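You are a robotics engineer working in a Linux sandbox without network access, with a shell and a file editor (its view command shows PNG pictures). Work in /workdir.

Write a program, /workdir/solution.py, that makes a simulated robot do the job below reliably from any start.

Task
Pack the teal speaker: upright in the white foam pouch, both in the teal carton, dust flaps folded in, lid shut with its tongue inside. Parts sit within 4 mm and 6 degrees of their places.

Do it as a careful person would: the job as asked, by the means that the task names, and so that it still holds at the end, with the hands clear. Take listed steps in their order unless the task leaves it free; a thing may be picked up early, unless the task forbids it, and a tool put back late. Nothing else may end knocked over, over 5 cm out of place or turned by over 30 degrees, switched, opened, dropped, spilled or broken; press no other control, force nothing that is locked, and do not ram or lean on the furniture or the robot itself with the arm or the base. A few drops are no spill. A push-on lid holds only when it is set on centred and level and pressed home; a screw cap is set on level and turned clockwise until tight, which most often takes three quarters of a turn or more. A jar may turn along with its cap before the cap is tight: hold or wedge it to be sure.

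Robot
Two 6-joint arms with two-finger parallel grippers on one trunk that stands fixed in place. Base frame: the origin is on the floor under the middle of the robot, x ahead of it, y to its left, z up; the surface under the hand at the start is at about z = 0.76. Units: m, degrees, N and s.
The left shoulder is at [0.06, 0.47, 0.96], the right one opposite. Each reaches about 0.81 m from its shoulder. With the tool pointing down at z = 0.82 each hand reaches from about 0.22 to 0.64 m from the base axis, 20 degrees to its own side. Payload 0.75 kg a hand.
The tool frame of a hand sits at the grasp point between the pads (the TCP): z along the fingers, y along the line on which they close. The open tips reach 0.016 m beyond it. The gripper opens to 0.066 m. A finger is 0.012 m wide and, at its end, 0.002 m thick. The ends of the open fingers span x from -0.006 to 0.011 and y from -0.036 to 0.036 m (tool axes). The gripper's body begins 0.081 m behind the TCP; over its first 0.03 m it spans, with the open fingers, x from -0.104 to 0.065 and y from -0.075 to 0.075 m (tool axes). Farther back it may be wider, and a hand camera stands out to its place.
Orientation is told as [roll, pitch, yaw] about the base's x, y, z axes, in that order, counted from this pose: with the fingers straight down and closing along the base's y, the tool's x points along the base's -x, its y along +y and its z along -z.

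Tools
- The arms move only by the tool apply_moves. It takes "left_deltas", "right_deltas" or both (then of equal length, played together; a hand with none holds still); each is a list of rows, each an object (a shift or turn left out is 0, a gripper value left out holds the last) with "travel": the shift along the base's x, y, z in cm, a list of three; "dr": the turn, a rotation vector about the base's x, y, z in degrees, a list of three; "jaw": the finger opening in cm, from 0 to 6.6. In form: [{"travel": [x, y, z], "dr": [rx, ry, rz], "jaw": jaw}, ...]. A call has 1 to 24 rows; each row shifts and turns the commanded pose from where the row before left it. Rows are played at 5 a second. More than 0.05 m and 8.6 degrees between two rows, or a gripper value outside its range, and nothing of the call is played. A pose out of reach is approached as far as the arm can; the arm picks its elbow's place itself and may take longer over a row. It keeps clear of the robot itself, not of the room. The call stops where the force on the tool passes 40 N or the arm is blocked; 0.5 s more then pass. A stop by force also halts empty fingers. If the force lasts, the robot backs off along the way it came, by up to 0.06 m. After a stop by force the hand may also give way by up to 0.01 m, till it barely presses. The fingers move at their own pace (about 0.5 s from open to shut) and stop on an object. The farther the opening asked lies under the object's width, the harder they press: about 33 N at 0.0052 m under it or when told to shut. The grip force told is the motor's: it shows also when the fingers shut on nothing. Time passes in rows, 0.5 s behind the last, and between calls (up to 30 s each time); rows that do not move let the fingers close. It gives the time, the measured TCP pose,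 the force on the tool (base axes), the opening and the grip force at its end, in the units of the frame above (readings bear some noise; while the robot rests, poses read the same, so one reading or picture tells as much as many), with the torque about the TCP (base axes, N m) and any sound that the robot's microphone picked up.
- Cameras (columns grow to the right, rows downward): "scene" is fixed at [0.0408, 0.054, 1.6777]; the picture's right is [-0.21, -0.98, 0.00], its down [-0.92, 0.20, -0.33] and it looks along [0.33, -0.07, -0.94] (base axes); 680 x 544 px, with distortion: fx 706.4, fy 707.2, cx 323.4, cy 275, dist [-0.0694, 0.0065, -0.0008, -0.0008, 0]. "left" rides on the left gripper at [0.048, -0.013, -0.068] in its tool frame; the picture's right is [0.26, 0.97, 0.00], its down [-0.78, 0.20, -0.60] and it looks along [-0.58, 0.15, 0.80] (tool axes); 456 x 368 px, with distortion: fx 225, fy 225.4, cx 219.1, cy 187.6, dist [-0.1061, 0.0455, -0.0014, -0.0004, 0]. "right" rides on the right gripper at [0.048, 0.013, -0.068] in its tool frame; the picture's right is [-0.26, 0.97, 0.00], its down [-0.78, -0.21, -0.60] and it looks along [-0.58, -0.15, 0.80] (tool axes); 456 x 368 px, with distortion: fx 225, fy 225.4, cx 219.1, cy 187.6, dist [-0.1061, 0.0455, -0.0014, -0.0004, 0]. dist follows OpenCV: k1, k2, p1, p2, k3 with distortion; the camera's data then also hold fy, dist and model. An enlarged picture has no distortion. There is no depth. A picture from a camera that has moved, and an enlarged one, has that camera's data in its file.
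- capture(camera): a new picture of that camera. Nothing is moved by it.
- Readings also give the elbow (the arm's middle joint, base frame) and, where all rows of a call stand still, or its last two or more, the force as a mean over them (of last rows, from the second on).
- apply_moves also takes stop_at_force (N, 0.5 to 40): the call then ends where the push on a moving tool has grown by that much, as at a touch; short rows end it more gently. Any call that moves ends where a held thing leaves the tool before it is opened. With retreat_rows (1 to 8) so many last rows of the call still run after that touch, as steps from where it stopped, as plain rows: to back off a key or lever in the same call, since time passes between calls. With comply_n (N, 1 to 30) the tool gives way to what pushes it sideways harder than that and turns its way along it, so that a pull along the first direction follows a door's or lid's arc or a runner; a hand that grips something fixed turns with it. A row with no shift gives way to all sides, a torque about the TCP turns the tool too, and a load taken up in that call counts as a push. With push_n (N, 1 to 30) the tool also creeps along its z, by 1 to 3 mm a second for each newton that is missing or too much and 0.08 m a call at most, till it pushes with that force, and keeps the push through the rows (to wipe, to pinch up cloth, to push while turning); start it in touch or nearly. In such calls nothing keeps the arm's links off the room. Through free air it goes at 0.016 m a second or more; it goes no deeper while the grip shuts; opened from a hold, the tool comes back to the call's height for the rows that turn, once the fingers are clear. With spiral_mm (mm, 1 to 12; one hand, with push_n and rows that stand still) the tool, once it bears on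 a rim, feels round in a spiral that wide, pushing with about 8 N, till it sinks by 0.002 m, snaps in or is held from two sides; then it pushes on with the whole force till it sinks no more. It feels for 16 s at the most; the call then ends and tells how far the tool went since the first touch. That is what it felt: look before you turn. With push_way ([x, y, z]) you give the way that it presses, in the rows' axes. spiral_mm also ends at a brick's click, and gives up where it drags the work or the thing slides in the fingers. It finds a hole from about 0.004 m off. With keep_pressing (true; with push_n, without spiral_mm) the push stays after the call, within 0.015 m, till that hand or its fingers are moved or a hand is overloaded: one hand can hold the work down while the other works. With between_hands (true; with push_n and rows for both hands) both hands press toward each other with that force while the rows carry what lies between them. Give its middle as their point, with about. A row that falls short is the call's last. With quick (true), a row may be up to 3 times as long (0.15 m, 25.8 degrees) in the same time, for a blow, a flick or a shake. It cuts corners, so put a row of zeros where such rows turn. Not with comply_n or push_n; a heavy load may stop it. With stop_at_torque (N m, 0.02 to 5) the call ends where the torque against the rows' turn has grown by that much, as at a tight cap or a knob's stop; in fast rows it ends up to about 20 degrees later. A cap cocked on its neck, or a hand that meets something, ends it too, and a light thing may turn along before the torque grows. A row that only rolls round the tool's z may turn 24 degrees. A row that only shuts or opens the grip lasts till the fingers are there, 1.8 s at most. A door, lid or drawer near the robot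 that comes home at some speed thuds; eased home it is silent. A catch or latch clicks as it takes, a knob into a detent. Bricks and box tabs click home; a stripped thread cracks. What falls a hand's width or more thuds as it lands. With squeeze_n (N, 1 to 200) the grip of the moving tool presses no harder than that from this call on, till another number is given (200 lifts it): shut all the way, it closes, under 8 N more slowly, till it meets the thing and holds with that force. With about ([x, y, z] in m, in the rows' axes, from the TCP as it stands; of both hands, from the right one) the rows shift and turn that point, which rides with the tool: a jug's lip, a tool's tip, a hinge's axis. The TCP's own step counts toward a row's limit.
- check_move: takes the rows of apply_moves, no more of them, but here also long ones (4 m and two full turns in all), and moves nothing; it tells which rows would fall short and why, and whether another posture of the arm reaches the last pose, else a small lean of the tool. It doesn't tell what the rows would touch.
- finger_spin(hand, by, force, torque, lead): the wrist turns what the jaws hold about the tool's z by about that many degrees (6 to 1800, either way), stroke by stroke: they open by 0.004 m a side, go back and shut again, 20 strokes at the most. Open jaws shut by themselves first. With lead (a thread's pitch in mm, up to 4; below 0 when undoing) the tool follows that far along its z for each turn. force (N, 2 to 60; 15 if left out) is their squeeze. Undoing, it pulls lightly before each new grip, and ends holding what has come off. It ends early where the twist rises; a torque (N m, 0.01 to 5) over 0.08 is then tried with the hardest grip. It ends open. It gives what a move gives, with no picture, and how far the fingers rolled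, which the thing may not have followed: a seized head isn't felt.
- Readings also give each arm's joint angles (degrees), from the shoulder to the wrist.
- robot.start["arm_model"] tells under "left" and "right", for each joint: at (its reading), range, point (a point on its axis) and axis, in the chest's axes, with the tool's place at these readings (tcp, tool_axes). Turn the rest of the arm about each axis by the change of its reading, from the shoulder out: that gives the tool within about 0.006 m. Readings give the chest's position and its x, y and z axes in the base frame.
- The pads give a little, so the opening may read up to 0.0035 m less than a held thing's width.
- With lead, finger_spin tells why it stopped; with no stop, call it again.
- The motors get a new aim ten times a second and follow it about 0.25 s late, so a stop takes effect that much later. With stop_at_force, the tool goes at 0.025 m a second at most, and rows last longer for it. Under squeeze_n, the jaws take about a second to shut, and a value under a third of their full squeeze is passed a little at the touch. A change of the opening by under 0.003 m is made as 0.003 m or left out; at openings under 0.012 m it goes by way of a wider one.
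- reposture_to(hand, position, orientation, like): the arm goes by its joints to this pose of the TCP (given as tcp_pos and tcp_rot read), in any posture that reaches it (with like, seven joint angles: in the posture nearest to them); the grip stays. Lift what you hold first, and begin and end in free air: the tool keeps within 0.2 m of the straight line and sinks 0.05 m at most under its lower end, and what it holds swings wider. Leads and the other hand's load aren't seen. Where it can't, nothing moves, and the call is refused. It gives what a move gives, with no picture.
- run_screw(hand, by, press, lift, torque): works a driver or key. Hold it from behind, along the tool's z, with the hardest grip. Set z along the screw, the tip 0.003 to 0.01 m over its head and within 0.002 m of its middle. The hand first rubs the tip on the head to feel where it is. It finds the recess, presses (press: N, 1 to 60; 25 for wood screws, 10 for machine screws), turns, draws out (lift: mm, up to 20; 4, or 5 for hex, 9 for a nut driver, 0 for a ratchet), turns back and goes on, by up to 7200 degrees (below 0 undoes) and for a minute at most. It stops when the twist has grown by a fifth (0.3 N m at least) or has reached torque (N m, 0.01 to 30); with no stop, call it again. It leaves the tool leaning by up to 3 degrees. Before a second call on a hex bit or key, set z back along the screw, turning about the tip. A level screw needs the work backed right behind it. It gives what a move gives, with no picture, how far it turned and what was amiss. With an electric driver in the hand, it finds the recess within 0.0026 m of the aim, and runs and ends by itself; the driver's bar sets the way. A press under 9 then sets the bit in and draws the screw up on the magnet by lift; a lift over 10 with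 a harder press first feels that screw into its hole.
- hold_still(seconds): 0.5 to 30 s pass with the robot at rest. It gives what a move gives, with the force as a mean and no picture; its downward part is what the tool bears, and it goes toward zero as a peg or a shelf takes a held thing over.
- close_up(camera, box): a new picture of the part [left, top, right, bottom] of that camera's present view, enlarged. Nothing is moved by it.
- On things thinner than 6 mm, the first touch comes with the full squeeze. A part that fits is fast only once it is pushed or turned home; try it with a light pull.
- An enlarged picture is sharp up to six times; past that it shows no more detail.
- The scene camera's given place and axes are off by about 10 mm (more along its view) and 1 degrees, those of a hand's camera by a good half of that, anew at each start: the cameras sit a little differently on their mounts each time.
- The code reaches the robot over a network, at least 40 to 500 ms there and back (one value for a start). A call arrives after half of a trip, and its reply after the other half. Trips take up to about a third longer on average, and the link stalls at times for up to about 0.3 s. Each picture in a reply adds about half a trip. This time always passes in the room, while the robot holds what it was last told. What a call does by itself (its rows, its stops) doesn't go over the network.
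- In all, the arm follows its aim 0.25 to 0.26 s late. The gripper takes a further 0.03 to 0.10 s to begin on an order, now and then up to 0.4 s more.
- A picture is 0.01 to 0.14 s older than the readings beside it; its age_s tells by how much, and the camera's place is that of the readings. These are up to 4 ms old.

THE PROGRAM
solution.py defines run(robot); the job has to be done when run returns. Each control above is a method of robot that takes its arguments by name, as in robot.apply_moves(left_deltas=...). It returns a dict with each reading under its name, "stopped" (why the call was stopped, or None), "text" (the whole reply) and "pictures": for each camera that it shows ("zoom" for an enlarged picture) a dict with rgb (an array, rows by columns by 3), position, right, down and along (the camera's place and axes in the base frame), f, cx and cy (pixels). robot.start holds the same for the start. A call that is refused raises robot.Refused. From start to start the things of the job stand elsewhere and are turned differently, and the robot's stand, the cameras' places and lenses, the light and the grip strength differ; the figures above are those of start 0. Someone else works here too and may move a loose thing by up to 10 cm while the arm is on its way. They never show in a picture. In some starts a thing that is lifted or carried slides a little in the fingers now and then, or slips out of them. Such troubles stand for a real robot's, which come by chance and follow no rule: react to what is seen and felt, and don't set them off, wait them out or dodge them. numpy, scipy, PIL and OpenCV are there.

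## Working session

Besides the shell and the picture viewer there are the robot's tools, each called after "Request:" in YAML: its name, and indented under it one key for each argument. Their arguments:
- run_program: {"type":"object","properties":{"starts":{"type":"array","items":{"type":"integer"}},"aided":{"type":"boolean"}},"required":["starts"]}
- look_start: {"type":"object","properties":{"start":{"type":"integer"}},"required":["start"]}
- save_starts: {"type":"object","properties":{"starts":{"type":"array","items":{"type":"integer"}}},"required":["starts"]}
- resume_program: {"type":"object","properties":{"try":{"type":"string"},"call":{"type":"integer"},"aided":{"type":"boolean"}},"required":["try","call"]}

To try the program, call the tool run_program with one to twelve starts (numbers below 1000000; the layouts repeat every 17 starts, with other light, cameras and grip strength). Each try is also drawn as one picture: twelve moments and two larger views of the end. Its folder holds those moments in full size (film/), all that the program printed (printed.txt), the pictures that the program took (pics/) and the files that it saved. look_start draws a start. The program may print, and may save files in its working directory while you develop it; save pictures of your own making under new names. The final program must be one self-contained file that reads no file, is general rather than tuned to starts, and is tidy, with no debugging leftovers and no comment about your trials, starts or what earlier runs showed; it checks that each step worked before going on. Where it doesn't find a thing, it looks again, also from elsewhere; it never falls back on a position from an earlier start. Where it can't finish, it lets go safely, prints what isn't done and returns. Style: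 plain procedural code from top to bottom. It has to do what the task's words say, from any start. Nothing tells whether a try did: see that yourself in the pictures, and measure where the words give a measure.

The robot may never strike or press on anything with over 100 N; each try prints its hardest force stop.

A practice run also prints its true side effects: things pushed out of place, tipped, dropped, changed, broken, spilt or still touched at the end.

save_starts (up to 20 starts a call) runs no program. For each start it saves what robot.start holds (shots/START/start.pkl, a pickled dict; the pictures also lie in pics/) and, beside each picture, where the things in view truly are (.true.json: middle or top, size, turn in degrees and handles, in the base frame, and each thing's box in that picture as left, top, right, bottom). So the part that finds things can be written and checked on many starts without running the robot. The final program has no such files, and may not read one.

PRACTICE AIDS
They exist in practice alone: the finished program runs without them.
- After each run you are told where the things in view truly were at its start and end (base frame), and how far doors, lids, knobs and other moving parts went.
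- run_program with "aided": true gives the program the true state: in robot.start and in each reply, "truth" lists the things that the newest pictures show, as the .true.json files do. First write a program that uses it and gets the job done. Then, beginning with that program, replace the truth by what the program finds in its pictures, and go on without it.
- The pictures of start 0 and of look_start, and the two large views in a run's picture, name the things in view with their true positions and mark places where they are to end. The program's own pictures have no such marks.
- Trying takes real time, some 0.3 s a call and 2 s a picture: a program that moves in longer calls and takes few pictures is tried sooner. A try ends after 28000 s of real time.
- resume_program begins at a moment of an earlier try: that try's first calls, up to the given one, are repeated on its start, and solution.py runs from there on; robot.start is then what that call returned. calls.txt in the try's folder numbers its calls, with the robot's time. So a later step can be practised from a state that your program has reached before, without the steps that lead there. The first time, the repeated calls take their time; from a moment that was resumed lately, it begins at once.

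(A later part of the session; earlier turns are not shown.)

View /tmp/m0.png

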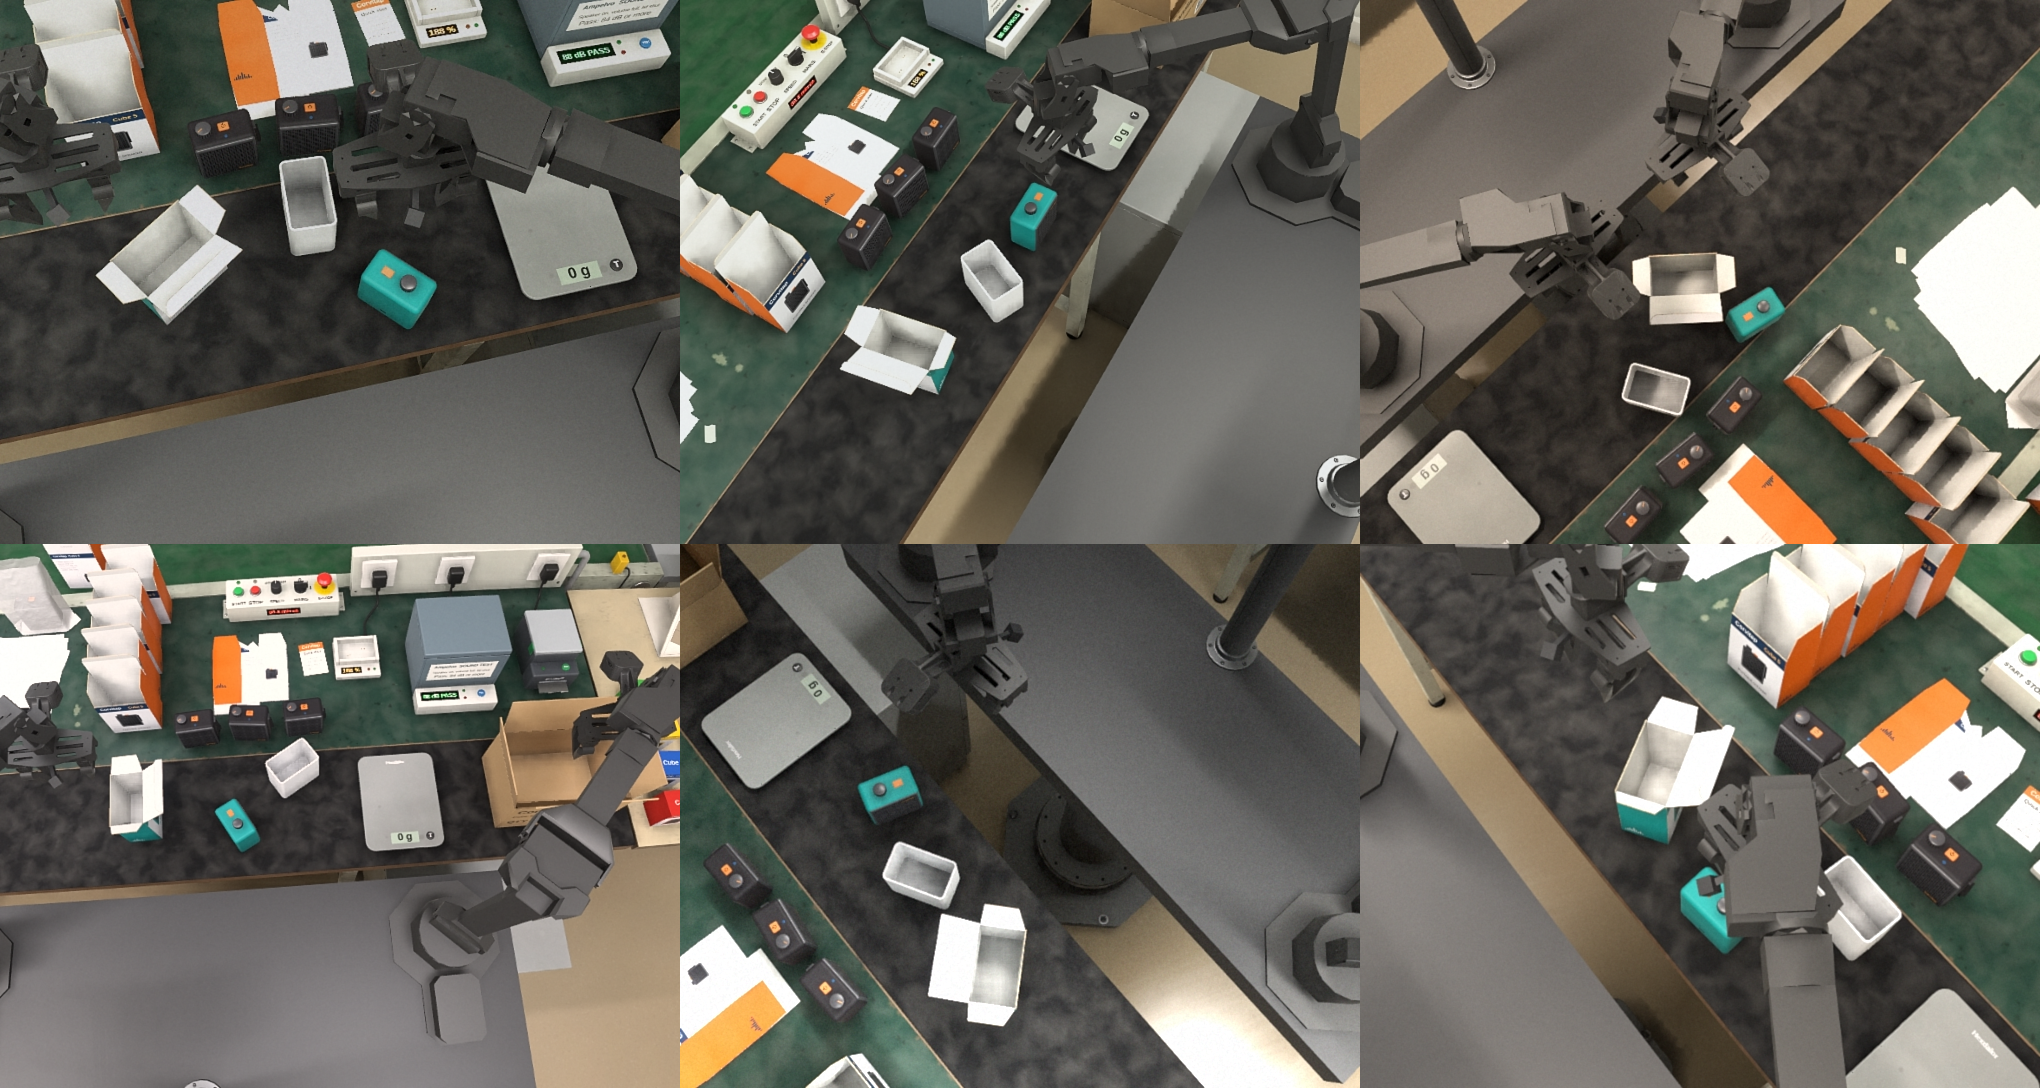

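View /tmp/m1.png

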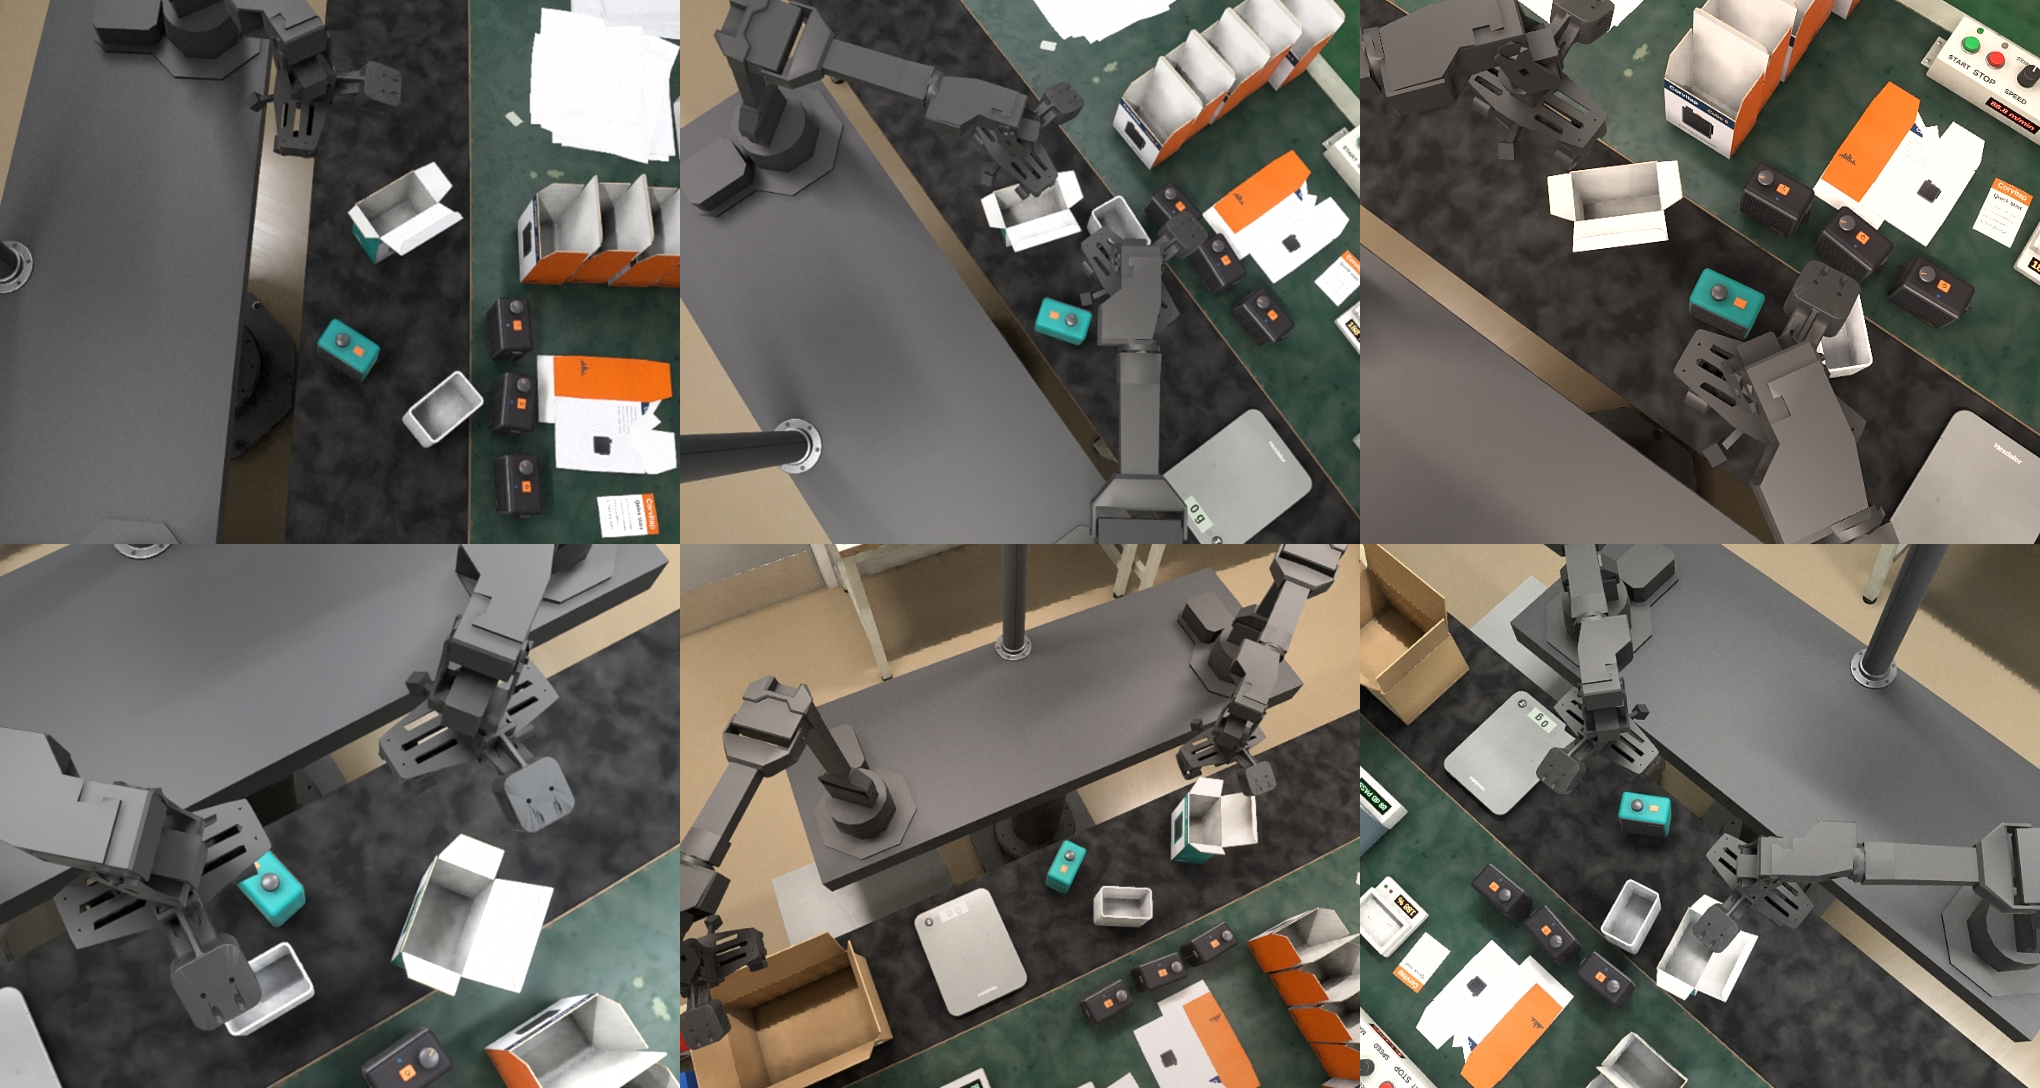

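View /tmp/m2.png

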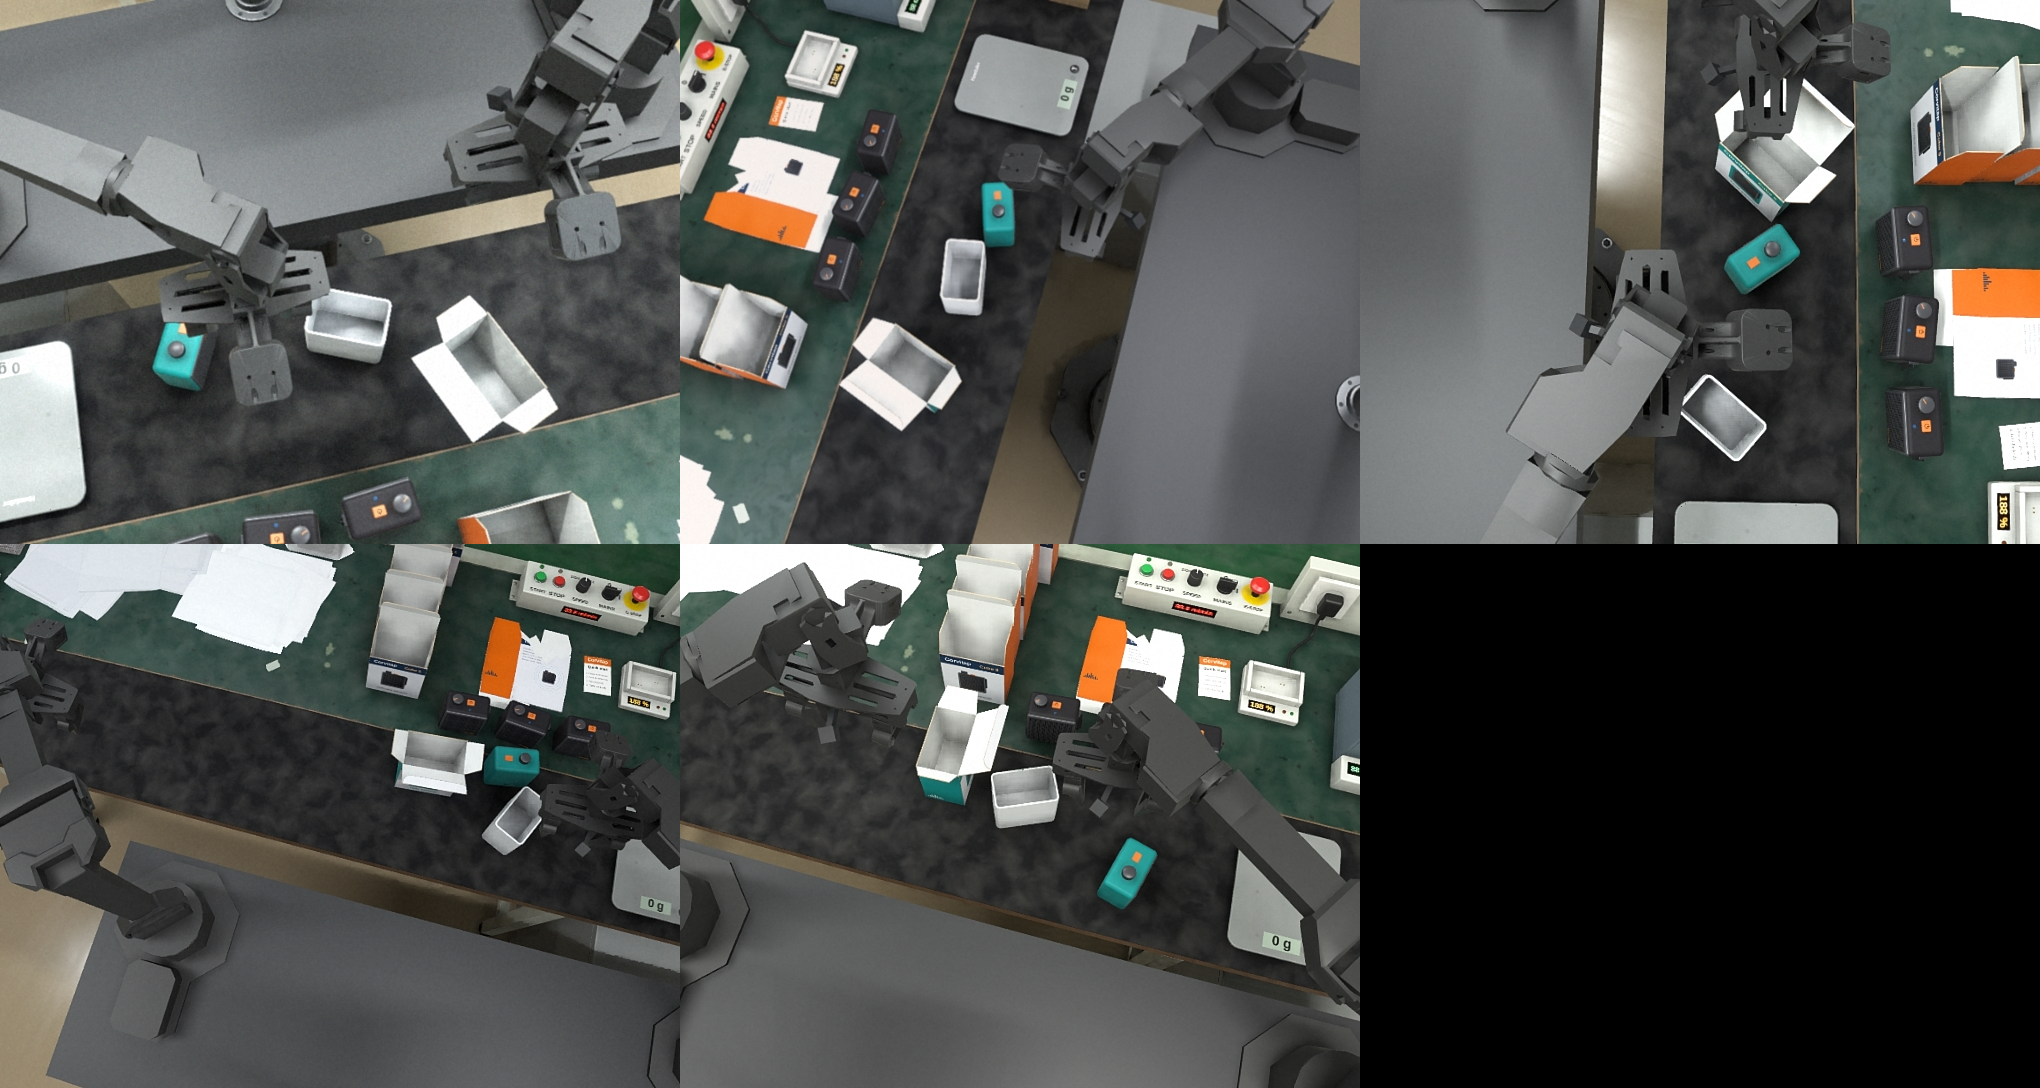

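```bash
mkdir -p /workdir/dev && cd /workdir && cat > solution.py <<'EOF'
import numpy as np, pickle, os, sys
from scipy.spatial.transform import Rotation as Rot
R0 = np.diag([-1., 1., -1.])
def pose(r, h):
    return np.array(r[h+'_tcp_pos']), Rot.from_euler('xyz', r[h+'_tcp_rot'], degrees=True).as_matrix() @ R0
def ori(roll, pitch, yaw):
    return Rot.from_euler('xyz', [roll, pitch, yaw], degrees=True).as_matrix() @ R0
def run(robot):
    print(os.getcwd(), os.listdir('.'), os.path.exists('/workdir/dev'), sys.version, os.cpu_count())
    print([a for a in dir(robot) if not a.startswith('_')])
    r = robot.start
    print(r.keys())
    cmd = {h: pose(r, h) for h in ('left', 'right')}
    log = []
    def go(h, p, R, show=False):
        p = np.array(p, float)
        p0, Ra = cmd[h]
        rv = Rot.from_matrix(R @ Ra.T).as_rotvec(degrees=True)
        n = int(max(np.linalg.norm(p-p0)/0.04, np.linalg.norm(rv)/8, 1)+0.999)
        rows = [dict(travel=list((p-p0)/n*100), dr=list(rv/n)) for i in range(n)]
        r = robot.apply_moves(**{h+'_deltas': rows})
        cmd[h] = (p, R)
        q, Q = pose(r, h)
        print(h, 'err', np.round((q-p)*1000, 1), np.round(Rot.from_matrix(Q@R.T).as_rotvec(degrees=True), 1), r[h+'_force'], r['stopped'], r['clock'], list(r['pictures']))
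        if show: print(r['text'])
        return r
    def snap(c, box=None):
        r = robot.capture(camera=c) if box is None else robot.close_up(camera=c, box=box)
        log.append((c, box, r))
        return r
    go('left', [0.3, 0.45, 1.05], ori(0, 0, 0), True)
    go('right', [0.3, -0.45, 1.05], ori(0, 0, 0))
    r = snap('scene'); print(r['text']); print(r.keys())
    r = snap('scene', [80, 170, 260, 330]); print(r['text']); print({k: (v if k != 'rgb' else v.shape) for k, v in r['pictures']['zoom'].items()})
    snap('scene', [250, 145, 370, 265])
    snap('scene', [340, 235, 455, 345])
    go('right', [0.27, -0.15, 0.93], ori(0, 0, 43))
    snap('right')
    r = snap('right', [114, 20, 342, 204]); print({k: (v if k != 'rgb' else v.shape) for k, v in r['pictures']['zoom'].items()})
    go('right', [0.39, -0.034, 0.93], ori(0, 0, 0))
    snap('right')
    snap('right', [114, 20, 342, 204])
    go('left', [0.36, 0.19, 1.0], ori(0, 0, -56))
    snap('left')
    snap('left', [114, 0, 342, 184])
    print(robot.check_move(right_deltas=[dict(travel=[0, 20, 0])]))
    pickle.dump(log, open('log.pkl', 'wb'))
EOF
```

```text
(no output)
```

Request:
run_program:
  starts: [0]
  aided: true

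```text
start 0: the program ran to its end; ended at 19 s after 16 calls; force stops 0; side effects: none; picture: runs/002_start0/film.png
truly, at the start (base frame, m): teal carton middle [0.386, 0.155, 0.819], turned -56.0 degrees; white foam pouch middle [0.435, -0.034, 0.805], turned 177.0 degrees; teal speaker middle [0.297, -0.122, 0.808], turned 43.0 degrees; right teal dust flap middle [0.347, 0.21, 0.889], turned to 132.0 degrees (shut 0.0, open 90.0); teal carton lid middle [0.337, 0.122, 0.899], turned to 140.1 degrees (shut 0.0, open 90.0); tongue of the teal carton middle [0.32, 0.111, 0.926], turned to 100.0 degrees (shut 90.0, open 0.0); left teal dust flap middle [0.422, 0.098, 0.889], turned to 132.0 degrees (shut 0.0, open 90.0); right dust flap middle [0.621, 0.268, 0.894], turned to 90.0 degrees (shut 0.0, open 90.0); tuck flap middle [0.653, 0.213, 0.952], turned to 12.0 degrees (shut 90.0, open 0.0); left dust flap middle [0.623, 0.156, 0.894], turned to 90.0 degrees (shut 0.0, open 90.0); volume knob middle [0.554, 0.083, 0.85], turned to 60.0 degrees (shut 0.0, open 120.0); carton lid middle [0.655, 0.213, 0.911], turned to 90.0 degrees (shut 0.0, open 90.0); volume knob middle [0.565, -0.157, 0.85], turned to 60.0 degrees (shut 0.0, open 120.0); power key middle [0.557, 0.056, 0.846], slid to -0.0 (shut 0.0, open 0.002); power key middle [0.562, -0.064, 0.846], slid to -0.0 (shut 0.0, open 0.002); volume knob middle [0.563, -0.037, 0.85], turned to 60.0 degrees (shut 0.0, open 120.0)
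truly, at the end (base frame, m): teal carton middle [0.386, 0.155, 0.819], turned -56.0 degrees; white foam pouch middle [0.435, -0.034, 0.805], turned 177.0 degrees; teal speaker middle [0.297, -0.122, 0.808], turned 43.0 degrees; right teal dust flap middle [0.347, 0.21, 0.889], turned to 132.0 degrees (shut 0.0, open 90.0); tongue of the teal carton middle [0.32, 0.111, 0.926], turned to 100.0 degrees (shut 90.0, open 0.0); teal carton lid middle [0.337, 0.122, 0.899], turned to 140.1 degrees (shut 0.0, open 90.0); left teal dust flap middle [0.422, 0.098, 0.889], turned to 132.0 degrees (shut 0.0, open 90.0); volume knob middle [0.563, -0.037, 0.85], turned to 60.0 degrees (shut 0.0, open 120.0); power key middle [0.562, -0.064, 0.846], slid to -0.0 (shut 0.0, open 0.002); power key middle [0.557, 0.056, 0.846], slid to -0.0 (shut 0.0, open 0.002); carrying strap middle [0.558, 0.014, 0.809], turned to -0.0 degrees (shut 0.0, open 180.0); portable speaker middle [0.56, -0.061, 0.802], turned -96.0 degrees; volume knob middle [0.554, 0.083, 0.85], turned to 60.0 degrees (shut 0.0, open 120.0); carrying strap middle [0.555, -0.106, 0.809], turned to -0.0 degrees (shut 0.0, open 180.0); portable speaker middle [0.555, 0.059, 0.802], turned -86.0 degrees; volume knob middle [0.565, -0.157, 0.85], turned to 60.0 degrees (shut 0.0, open 120.0)
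truly, parts that move: right teal dust flap turns from 0 (shut) to 90 (open) degrees: 132 at the start, 132 to 132 on the way, 132 at the end; teal carton lid turns from 0 (shut) to 90 (open) degrees: 140.1 at the start, 140.1 to 140.1 on the way, 140.1 at the end; tongue of the teal carton turns from 90 (shut) to 0 (open) degrees: 100 at the start, 100 to 100 on the way, 100 at the end; left teal dust flap turns from 0 (shut) to 90 (open) degrees: 132 at the start, 132 to 132 on the way, 132 at the end; right dust flap turns from 0 (shut) to 90 (open) degrees: 90 at the start, 90 to 90 on the way, 90 at the end; tuck flap turns from 90 (shut) to 0 (open) degrees: 12 at the start, 12 to 12 on the way, 12 at the end; left dust flap turns from 0 (shut) to 90 (open) degrees: 90 at the start, 90 to 90 on the way, 90 at the end; volume knob turns from 0 (shut) to 120 (open) degrees: 60 at the start, 60 to 60 on the way, 60 at the end
me': 'right teal dust flap', 'centre': [0.347, 0.21, 0.889], 'handles': [[0.343, 0.219, 0.899]], 'moves': 'turns', 'axis': [-0.83, -0.56, 0.0], 'pivot': [0.355, 0.202, 0.876], 'now': 132.0, 'shut_open': [0.0, 90.0]}, {'name': 'tongue of the teal carton', 'centre': [0.32, 0.111, 0.926], 'moves': 'turns', 'axis': [-0.56, 0.83, 0.0], 'pivot': [0.315, 0.108, 0.921], 'now': 100.0, 'shut_open': [90.0, 0.0]}, {'name': 'teal carton lid', 'centre': [0.337, 0.122, 0.899], 'handles': [[0.321, 0.111, 0.916]], 'moves': 'turns', 'axis': [0.56, -0.83, 0.0], 'pivot': [0.358, 0.136, 0.878], 'now': 140.1, 'shut_open': [0.0, 90.0]}, {'name': 'left teal dust flap', 'centre': [0.422, 0.098, 0.889], 'handles': [[0.429, 0.092, 0.899]], 'moves': 'turns', 'axis': [0.83, 0.56, 0.0], 'pivot': [0.417, 0.109, 0.876], 'now': 132.0, 'shut_open': [0.0, 90.0]}, {'name': 'volume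 knob', 'centre': [0.563, -0.037, 0.85], 'handles': [[0.563, -0.037, 0.851]], 'moves': 'turns', 'axis': [0.0, 0.0, -1.0], 'pivot': [0.563, -0.037, 0.845], 'now': 60.0, 'shut_open': [0.0, 120.0]}, {'name': 'power key', 'centre': [0.562, -0.064, 0.846], 'handles': [[0.562, -0.064, 0.848]], 'moves': 'slides', 'axis': [0.0, 0.0, -1.0], 'now': -0.0, 'shut_open': [0.0, 0.002]}, {'name': 'power key', 'centre': [0.557, 0.056, 0.846], 'handles': [[0.557, 0.056, 0.848]], 'moves': 'slides', 'axis': [0.0, 0.0, -1.0], 'now': -0.0, 'shut_open': [0.0, 0.002]}, {'name': 'carrying strap', 'centre': [0.558, 0.014, 0.809], 'moves': 'turns', 'axis': [-1.0, -0.07, 0.0], 'pivot': [0.558, 0.016, 0.834], 'now': -0.0, 'shut_open': [0.0, 180.0]}, {'name': 'portable speaker', 'centre': [0.56, -0.061, 0.802], 'size': [0.09, 0.052, 0.085], 'yaw': -96.0, 'tilt': 0, 'foot_top_z': [0.76, 0.845]}, {'name': 'volume knob', 'centre': [0.554, 0.083, 0.85], 'handles': [[0.554, 0.083, 0.851]], 'moves': 'turns', 'axis': [0.0, 0.0, -1.0], 'pivot': [0.554, 0.083, 0.845], 'now': 60.0, 'shut_open': [0.0, 120.0]}, {'name': 'carrying strap', 'centre': [0.555, -0.106, 0.809], 'moves': 'turns', 'axis': [-0.99, 0.1, 0.0], 'pivot': [0.555, -0.104, 0.834], 'now': -0.0, 'shut_open': [0.0, 180.0]}, {'name': 'portable speaker', 'centre': [0.555, 0.059, 0.802], 'size': [0.09, 0.052, 0.085], 'yaw': -86.0, 'tilt': 0, 'foot_top_z': [0.76, 0.845]}, {'name': 'volume knob', 'centre': [0.565, -0.157, 0.85], 'handles': [[0.565, -0.157, 0.851]], 'moves': 'turns', 'axis': [0.0, 0.0, -1.0], 'pivot': [0.565, -0.157, 0.845], 'now': 60.0, 'shut_open': [0.0, 120.0]}], 'pictures': {}}
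```

```bash
cd /workdir/runs/002_start0; ls . pics film; cut -c1-400 printed.txt; cat calls.txt | cut -c1-200
```

```text
.:
calls.txt
film
film.png
log.pkl
pics
printed.txt
solution.py

film:
00_0s.png
01_0s.png
02_5s.png
03_5s.png
04_5s.png
05_10s.png
06_10s.png
07_17s.png
08_17s.png
09_17s.png
10_19s.png
11_19s.png

pics:
000_left.json
000_left.png
000_right.json
000_right.png
000_scene.json
000_scene.png
003_scene.json
003_scene.png
004_zoom.json
004_zoom.png
005_zoom.json
005_zoom.png
006_zoom.json
006_zoom.png
008_right.json
008_right.png
010_zoom.json
010_zoom.png
012_right.json
012_right.png
013_zoom.json
013_zoom.png
016_left.json
016_left.png
017_zoom.json
017_zoom.png
/workdir/runs/002_start0 ['.link', 'solution.py', 'printed.txt', 'pics'] True 3.13.15 (main, Aug  5 2026, 12:25:43) [GCC 15.3.0] 2
['Refused', 'start']
dict_keys(['stopped', 'text', 'clock', 'left_tcp_pos', 'left_tcp_rot', 'left_force', 'left_wrist_torque', 'left_grip_width', 'left_finger_force', 'left_joint angles', 'left_elbow', 'right_tcp_pos', 'right_tcp_rot', 'right_force', 'right_wrist_torque', 'right_grip_width', 'right_finger_force', 'right_joint angles', 'right_elbow', 'chest position', 'chest axes', 'truth', 'pictures', 'arm_model'])
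left err [ 2.5 -2.7  5.1] [-0.3 -0.1  0.3] [4.7, -0.8, 2.9] None 2.1 []
clock: 2.1
left_tcp_pos: [0.3025, 0.4473, 1.0551]
left_tcp_rot: [-0.3, -0.1, 0.3]
left_force: [4.7, -0.8, 2.9]
left_wrist_torque: [0.01, -0.07, 0.07]
left_grip_width: 0.066
left_finger_force: 0.1
left_joint angles: [5.1, -21.9, 0.0, 113.0, 0.3, 88.8, 5.3]
left_elbow: [0.004, 0.475, 1.2611]
right_tcp_pos: [0.3313, -0.1209, 1.0034]
right_tcp_rot: [-1.1, 0.9, 0.3]
right_force: [-2.9, -2.1, -0.7]
right_wrist_torque: [0.1, -0.04, -0.01]
right_grip_width: 0.066
right_finger_force: 0.1
right_joint angles: [52.2, 17.8, 0.0, 76.9, 0.0, 86.8, 51.8]
right_elbow: [0.1509, -0.353, 1.2279]
left joints allow a turn about the tool's z of: [180.0, -170.0]
chest position: [-0.0, -0.0, 0.96]
chest axes: [[1.0, 0.0, 0.0], [0.0, 1.0, 0.0], [0.0, 0.0, 1.0]]
right err [1.8 3.  4.6] [0.8 0.  0.1] [4.8, 0.6, 2.7] None 4.9 []
taken
dict_keys(['stopped', 'text', 'taken', 'truth', 'pictures'])
3.38 times; it has an f, cx and cy of its own
{'position': array([0.0408, 0.054 , 1.6777]), 'right': array([-0.2148, -0.9767,  0.    ]), 'down': array([-0.921 ,  0.2025, -0.3328]), 'along': array([ 0.325 , -0.0715, -0.943 ]), 'f': 2389.1, 'cx': 862.3, 'cy': 357.5, 'age_s': 0.097, 'rgb': (545, 680, 3)}
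right err [-1.  -5.2  3.1] [ 0.4  0.8 -0.6] [-3.4, -6.4, 0.0] None 10.1 []
{'position': array([ 0.2268, -0.1777,  1.0008]), 'right': array([-0.464 ,  0.8858,  0.0108]), 'down': array([0.7198, 0.3699, 0.5874]), 'along': array([ 0.5163,  0.2804, -0.8092]), 'f': 424.4, 'cx': 209.5, 'cy': 337.3, 'age_s': 0.021, 'rgb': (373, 456, 3)}
right err [-2.4 -0.3 -0.3] [-0.1 -0.2  0.5] [-8.0, -9.9, -2.5] None 13.5 []
left err [-0.2  3.9  0.4] [-0.4  1.2  0.5] [-5.3, 5.1, -3.7] None 17.1 []
{'stopped': None, 'text': 'right hand would fall short: row 1 (row 1: the arm is stretched; short by 0.157 m and 0.0 degrees; no clear posture reaches the last pose from here)', 'right hand would fall short': 'row 1 (row 1: the arm is stretched; short by 0.157 m and 0.0 degrees; no clear posture reaches the last pose from here)', 'truth': [{'name': 'teal carton', 'centre': [0.386, 0.155, 0.819], '
1 2.1 s apply_moves
2 4.9 s apply_moves
3 5.3 s capture
4 5.9 s close_up
5 6.5 s close_up
6 7.2 s close_up
7 10.1 s apply_moves
8 10.5 s capture
9 11.1 s close_up
10 13.5 s apply_moves
11 13.9 s capture
12 14.5 s close_up
13 17.1 s apply_moves
14 17.5 s capture
15 18.2 s close_up
16 18.8 s check_move
```

View /workdir/runs/002_start0/film.png

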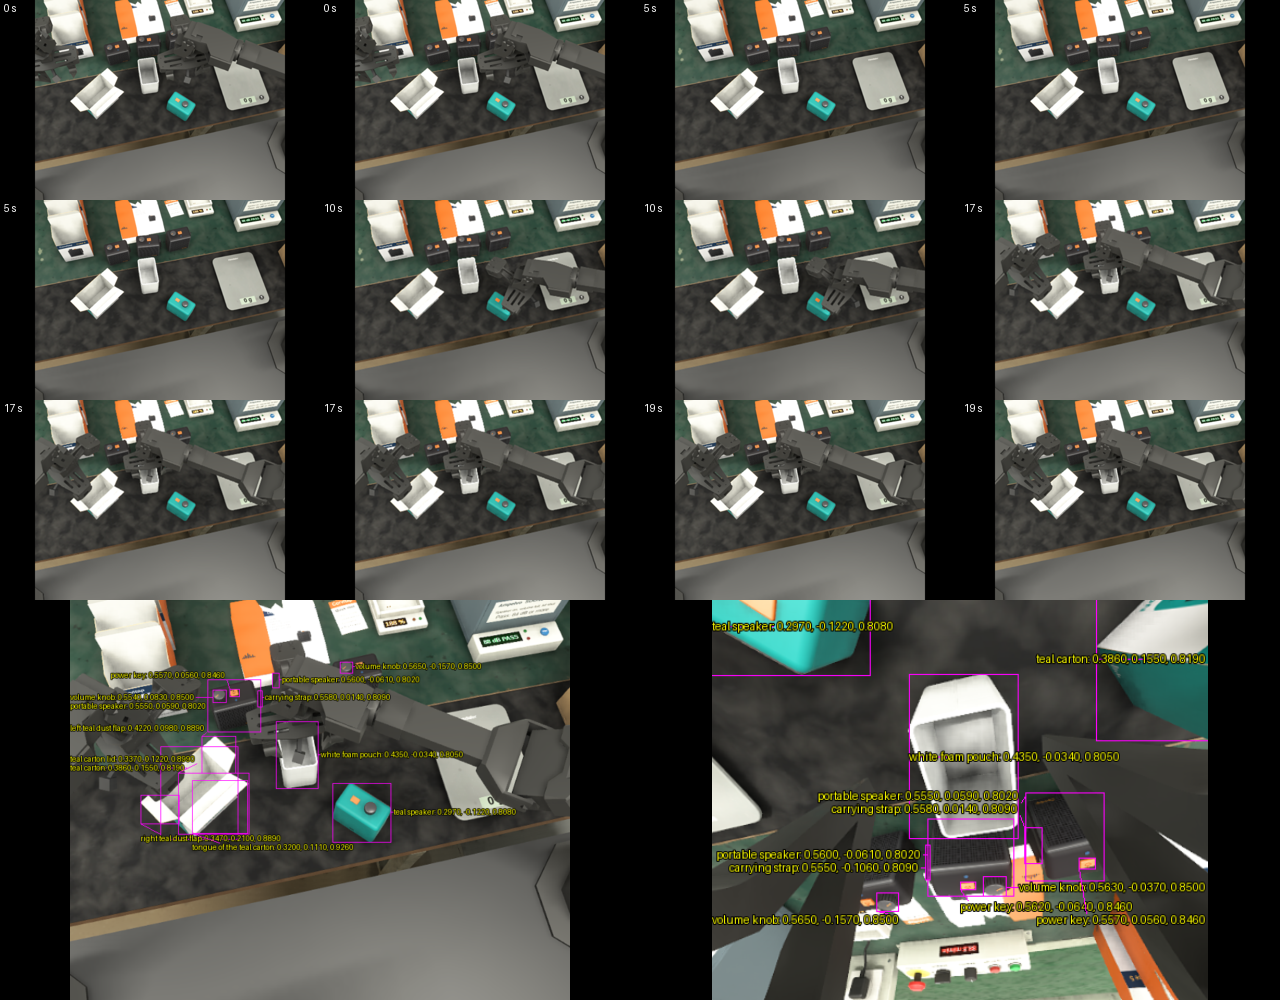

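```bash
cd /workdir; cat > dev/mont.py <<'EOF'
import sys
from PIL import Image
def mont(files, out, cols=3, w=None):
    ims=[Image.open(f).convert('RGB') if isinstance(f,str) else Image.fromarray(f) for f in files]
    if w: ims=[im.resize((w,int(im.size[1]*w/im.size[0])),Image.LANCZOS) for im in ims]
    W=max(i.size[0] for i in ims); H=max(i.size[1] for i in ims)
    rows=(len(ims)+cols-1)//cols
    M=Image.new('RGB',(W*cols,H*rows))
    for j,im in enumerate(ims): M.paste(im,((j%cols)*W,(j//cols)*H))
    M.save(out)
if __name__=='__main__':
    mont(sys.argv[4:],sys.argv[1],int(sys.argv[2]),int(sys.argv[3]) or None)
EOF
cd runs/002_start0/pics; python3 /workdir/dev/mont.py /tmp/a.png 3 0 004_zoom.png 005_zoom.png 006_zoom.png;  python3 /workdir/dev/mont.py /tmp/b.png 3 0 008_right.png 012_right.png 016_left.png 010_zoom.png 013_zoom.png 017_zoom.png
```

```text
(no output)
```

View /tmp/a.png

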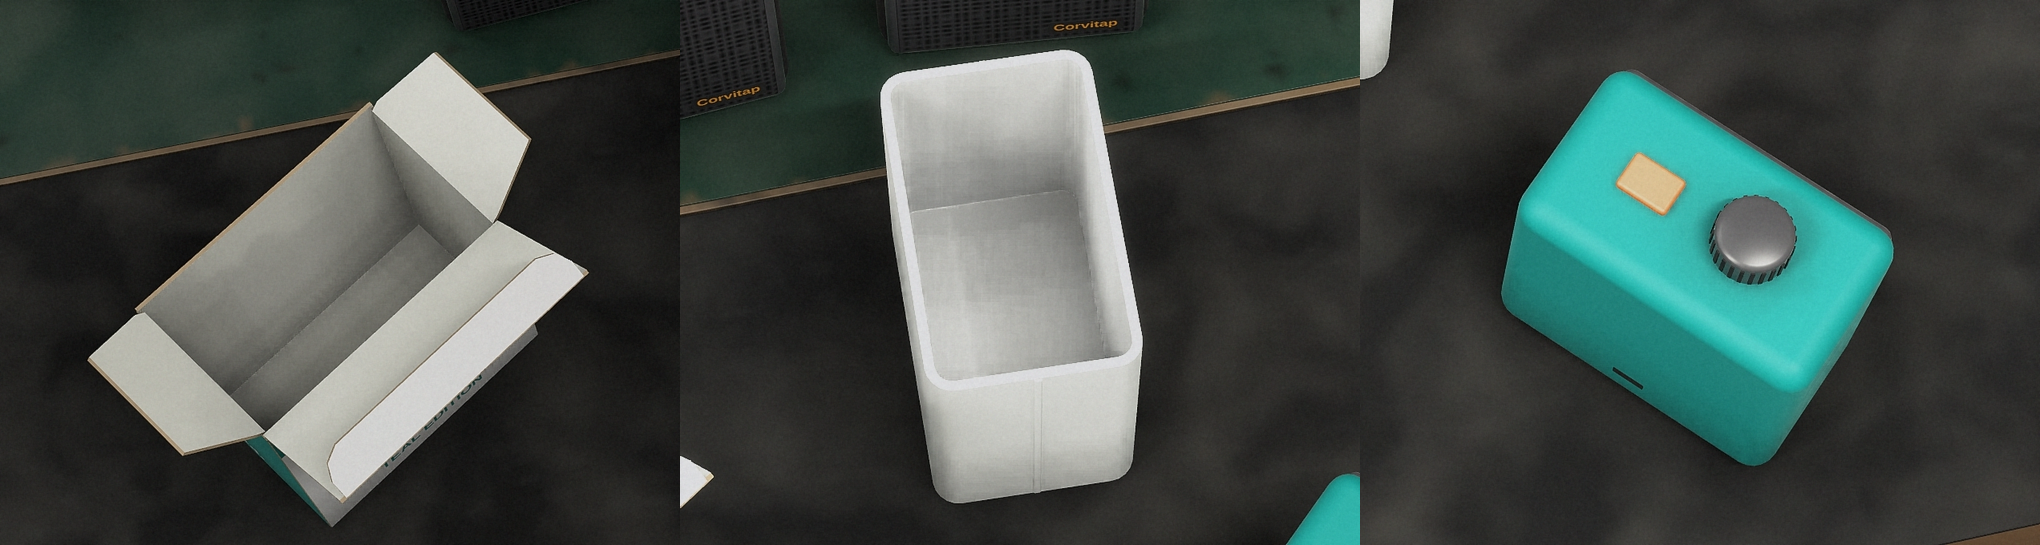

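View /tmp/b.png

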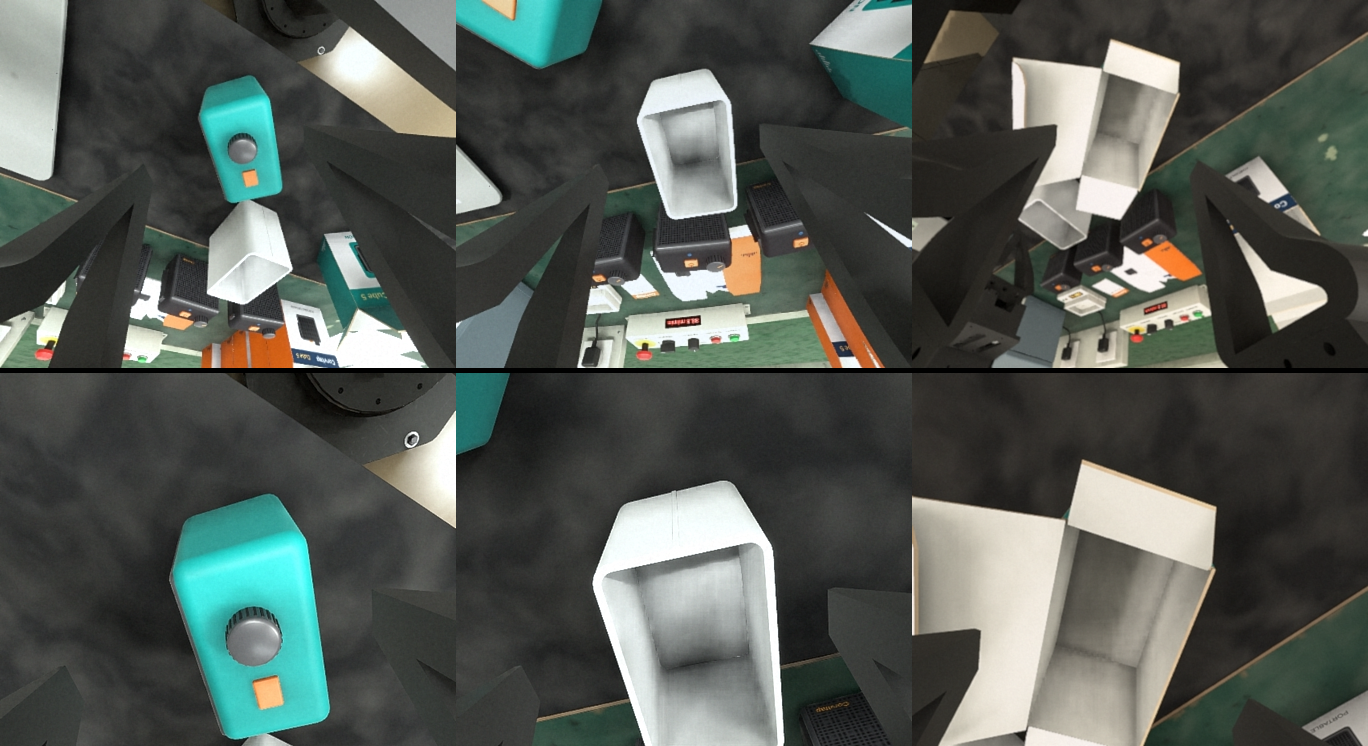

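```bash
cd /workdir; cat > dev/lib.py <<'EOF'
import numpy as np, pickle
from scipy.spatial.transform import Rotation as Rot
R0 = np.diag([-1., 1., -1.])
def pose(r, h):
    return np.array(r[h+'_tcp_pos']), Rot.from_euler('xyz', r[h+'_tcp_rot'], degrees=True).as_matrix() @ R0
def ori(roll, pitch, yaw):
    return Rot.from_euler('xyz', [roll, pitch, yaw], degrees=True).as_matrix() @ R0
class Bot:
    def __init__(s, robot):
        s.robot = robot; s.r = robot.start; s.log = []
        s.cmd = {h: pose(s.r, h) for h in ('left', 'right')}
        s.truth = robot.start.get('truth')
    def go(s, h, p, R=None, jaw=None, step=0.04, quiet=False, **kw):
        p = np.array(p, float)
        p0, Ra = s.cmd[h]
        if R is None: R = Ra
        rv = Rot.from_matrix(R @ Ra.T).as_rotvec(degrees=True)
        n = int(max(np.linalg.norm(p-p0)/step, np.linalg.norm(rv)/8, 1)+0.999)
        rows = [dict(travel=list((p-p0)/n*100), dr=list(rv/n)) for i in range(n)]
        if jaw is not None: rows[0]['jaw'] = jaw
        for i in range(0, n, 24):
            r = s.r = s.robot.apply_moves(**{h+'_deltas': rows[i:i+24]}, **kw)
        s.cmd[h] = (p, R)
        q, Q = pose(r, h)
        s.truth = r.get('truth')
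        if not quiet: print(h[0], np.round(p,3), 'err', np.round((q-p)*1000, 1), np.round(Rot.from_matrix(Q@R.T).as_rotvec(degrees=True), 1), r[h+'_force'], r[h+'_grip_width'], r['stopped'] or '', r.get('sound',''))
        return r
    def snap(s, c, box=None):
        r = s.robot.capture(camera=c) if box is None else s.robot.close_up(camera=c, box=box)
        s.truth = r.get('truth')
        s.log.append(dict(cam=c, box=box, pic=list(r['pictures'].values())[0], truth=s.truth, read={k: v for k, v in s.r.items() if k not in ('pictures', 'truth', 'text')}, cmd=dict(s.cmd)))
        return r
    def t(s, name):
        for t in s.truth or []:
            if t['name'] == name: return t
    def state(s):
        o = []
        for n in ('teal carton', 'white foam pouch', 'teal speaker'):
            t = s.t(n)
            if t: o.append(f"{n.split()[-1]} {t['centre']} {t.get('yaw')} {t.get('tilt')}")
        for n in ('left teal dust flap', 'right teal dust flap', 'teal carton lid', 'tongue of the teal carton'):
            t = s.t(n)
            if t: o.append(f"{n[:3]} {t['now']}")
        print('    ', ' | '.join(o))
    def save(s):
        pickle.dump(s.log, open('log.pkl', 'wb'))
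EOF
cat > solution.py <<'EOF'
import sys; sys.path.insert(0, '/workdir/dev')
from lib import *
def run(robot):
    b = Bot(robot)
    b.go('right', [0.3, -0.45, 1.05], ori(0, 0, 0))
    b.go('left', [0.335, 0.165, 1.0], ori(0, 0, 0), jaw=0)
    b.go('left', [0.335, 0.165, 0.90]); b.snap('left'); b.state()
    for x, z in [(0.36, 0.905), (0.375, 0.905), (0.39, 0.905), (0.395, 0.895), (0.395, 0.885), (0.395, 0.93)]:
        b.go('left', [x, 0.165, z], step=0.01); b.state()
    b.snap('left')
    robot.hold_still(seconds=5); b.snap('scene'); b.state()
    b.go('left', [0.40, 0.165, 0.96])
    b.go('left', [0.53, 0.165, 0.96])
    b.go('left', [0.53, 0.165, 0.90])
    for x, z in [(0.50, 0.905), (0.485, 0.905), (0.47, 0.905), (0.465, 0.895), (0.465, 0.885), (0.465, 0.93)]:
        b.go('left', [x, 0.165, z], step=0.01); b.state()
    b.go('left', [0.432, 0.165, 1.0]); b.snap('left'); b.snap('scene'); b.state()
    b.go('left', [0.432, 0.05, 1.0])
    b.go('left', [0.432, 0.05, 0.92])
    for y, z in [(0.09, 0.925), (0.12, 0.93), (0.14, 0.93), (0.155, 0.915), (0.16, 0.905), (0.16, 0.895), (0.16, 0.885), (0.16, 0.98)]:
        b.go('left', [0.432, y, z], step=0.01); b.state()
    robot.hold_still(seconds=5); b.snap('scene'); b.state()
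    b.save()
EOF
```

```text
(no output)
```

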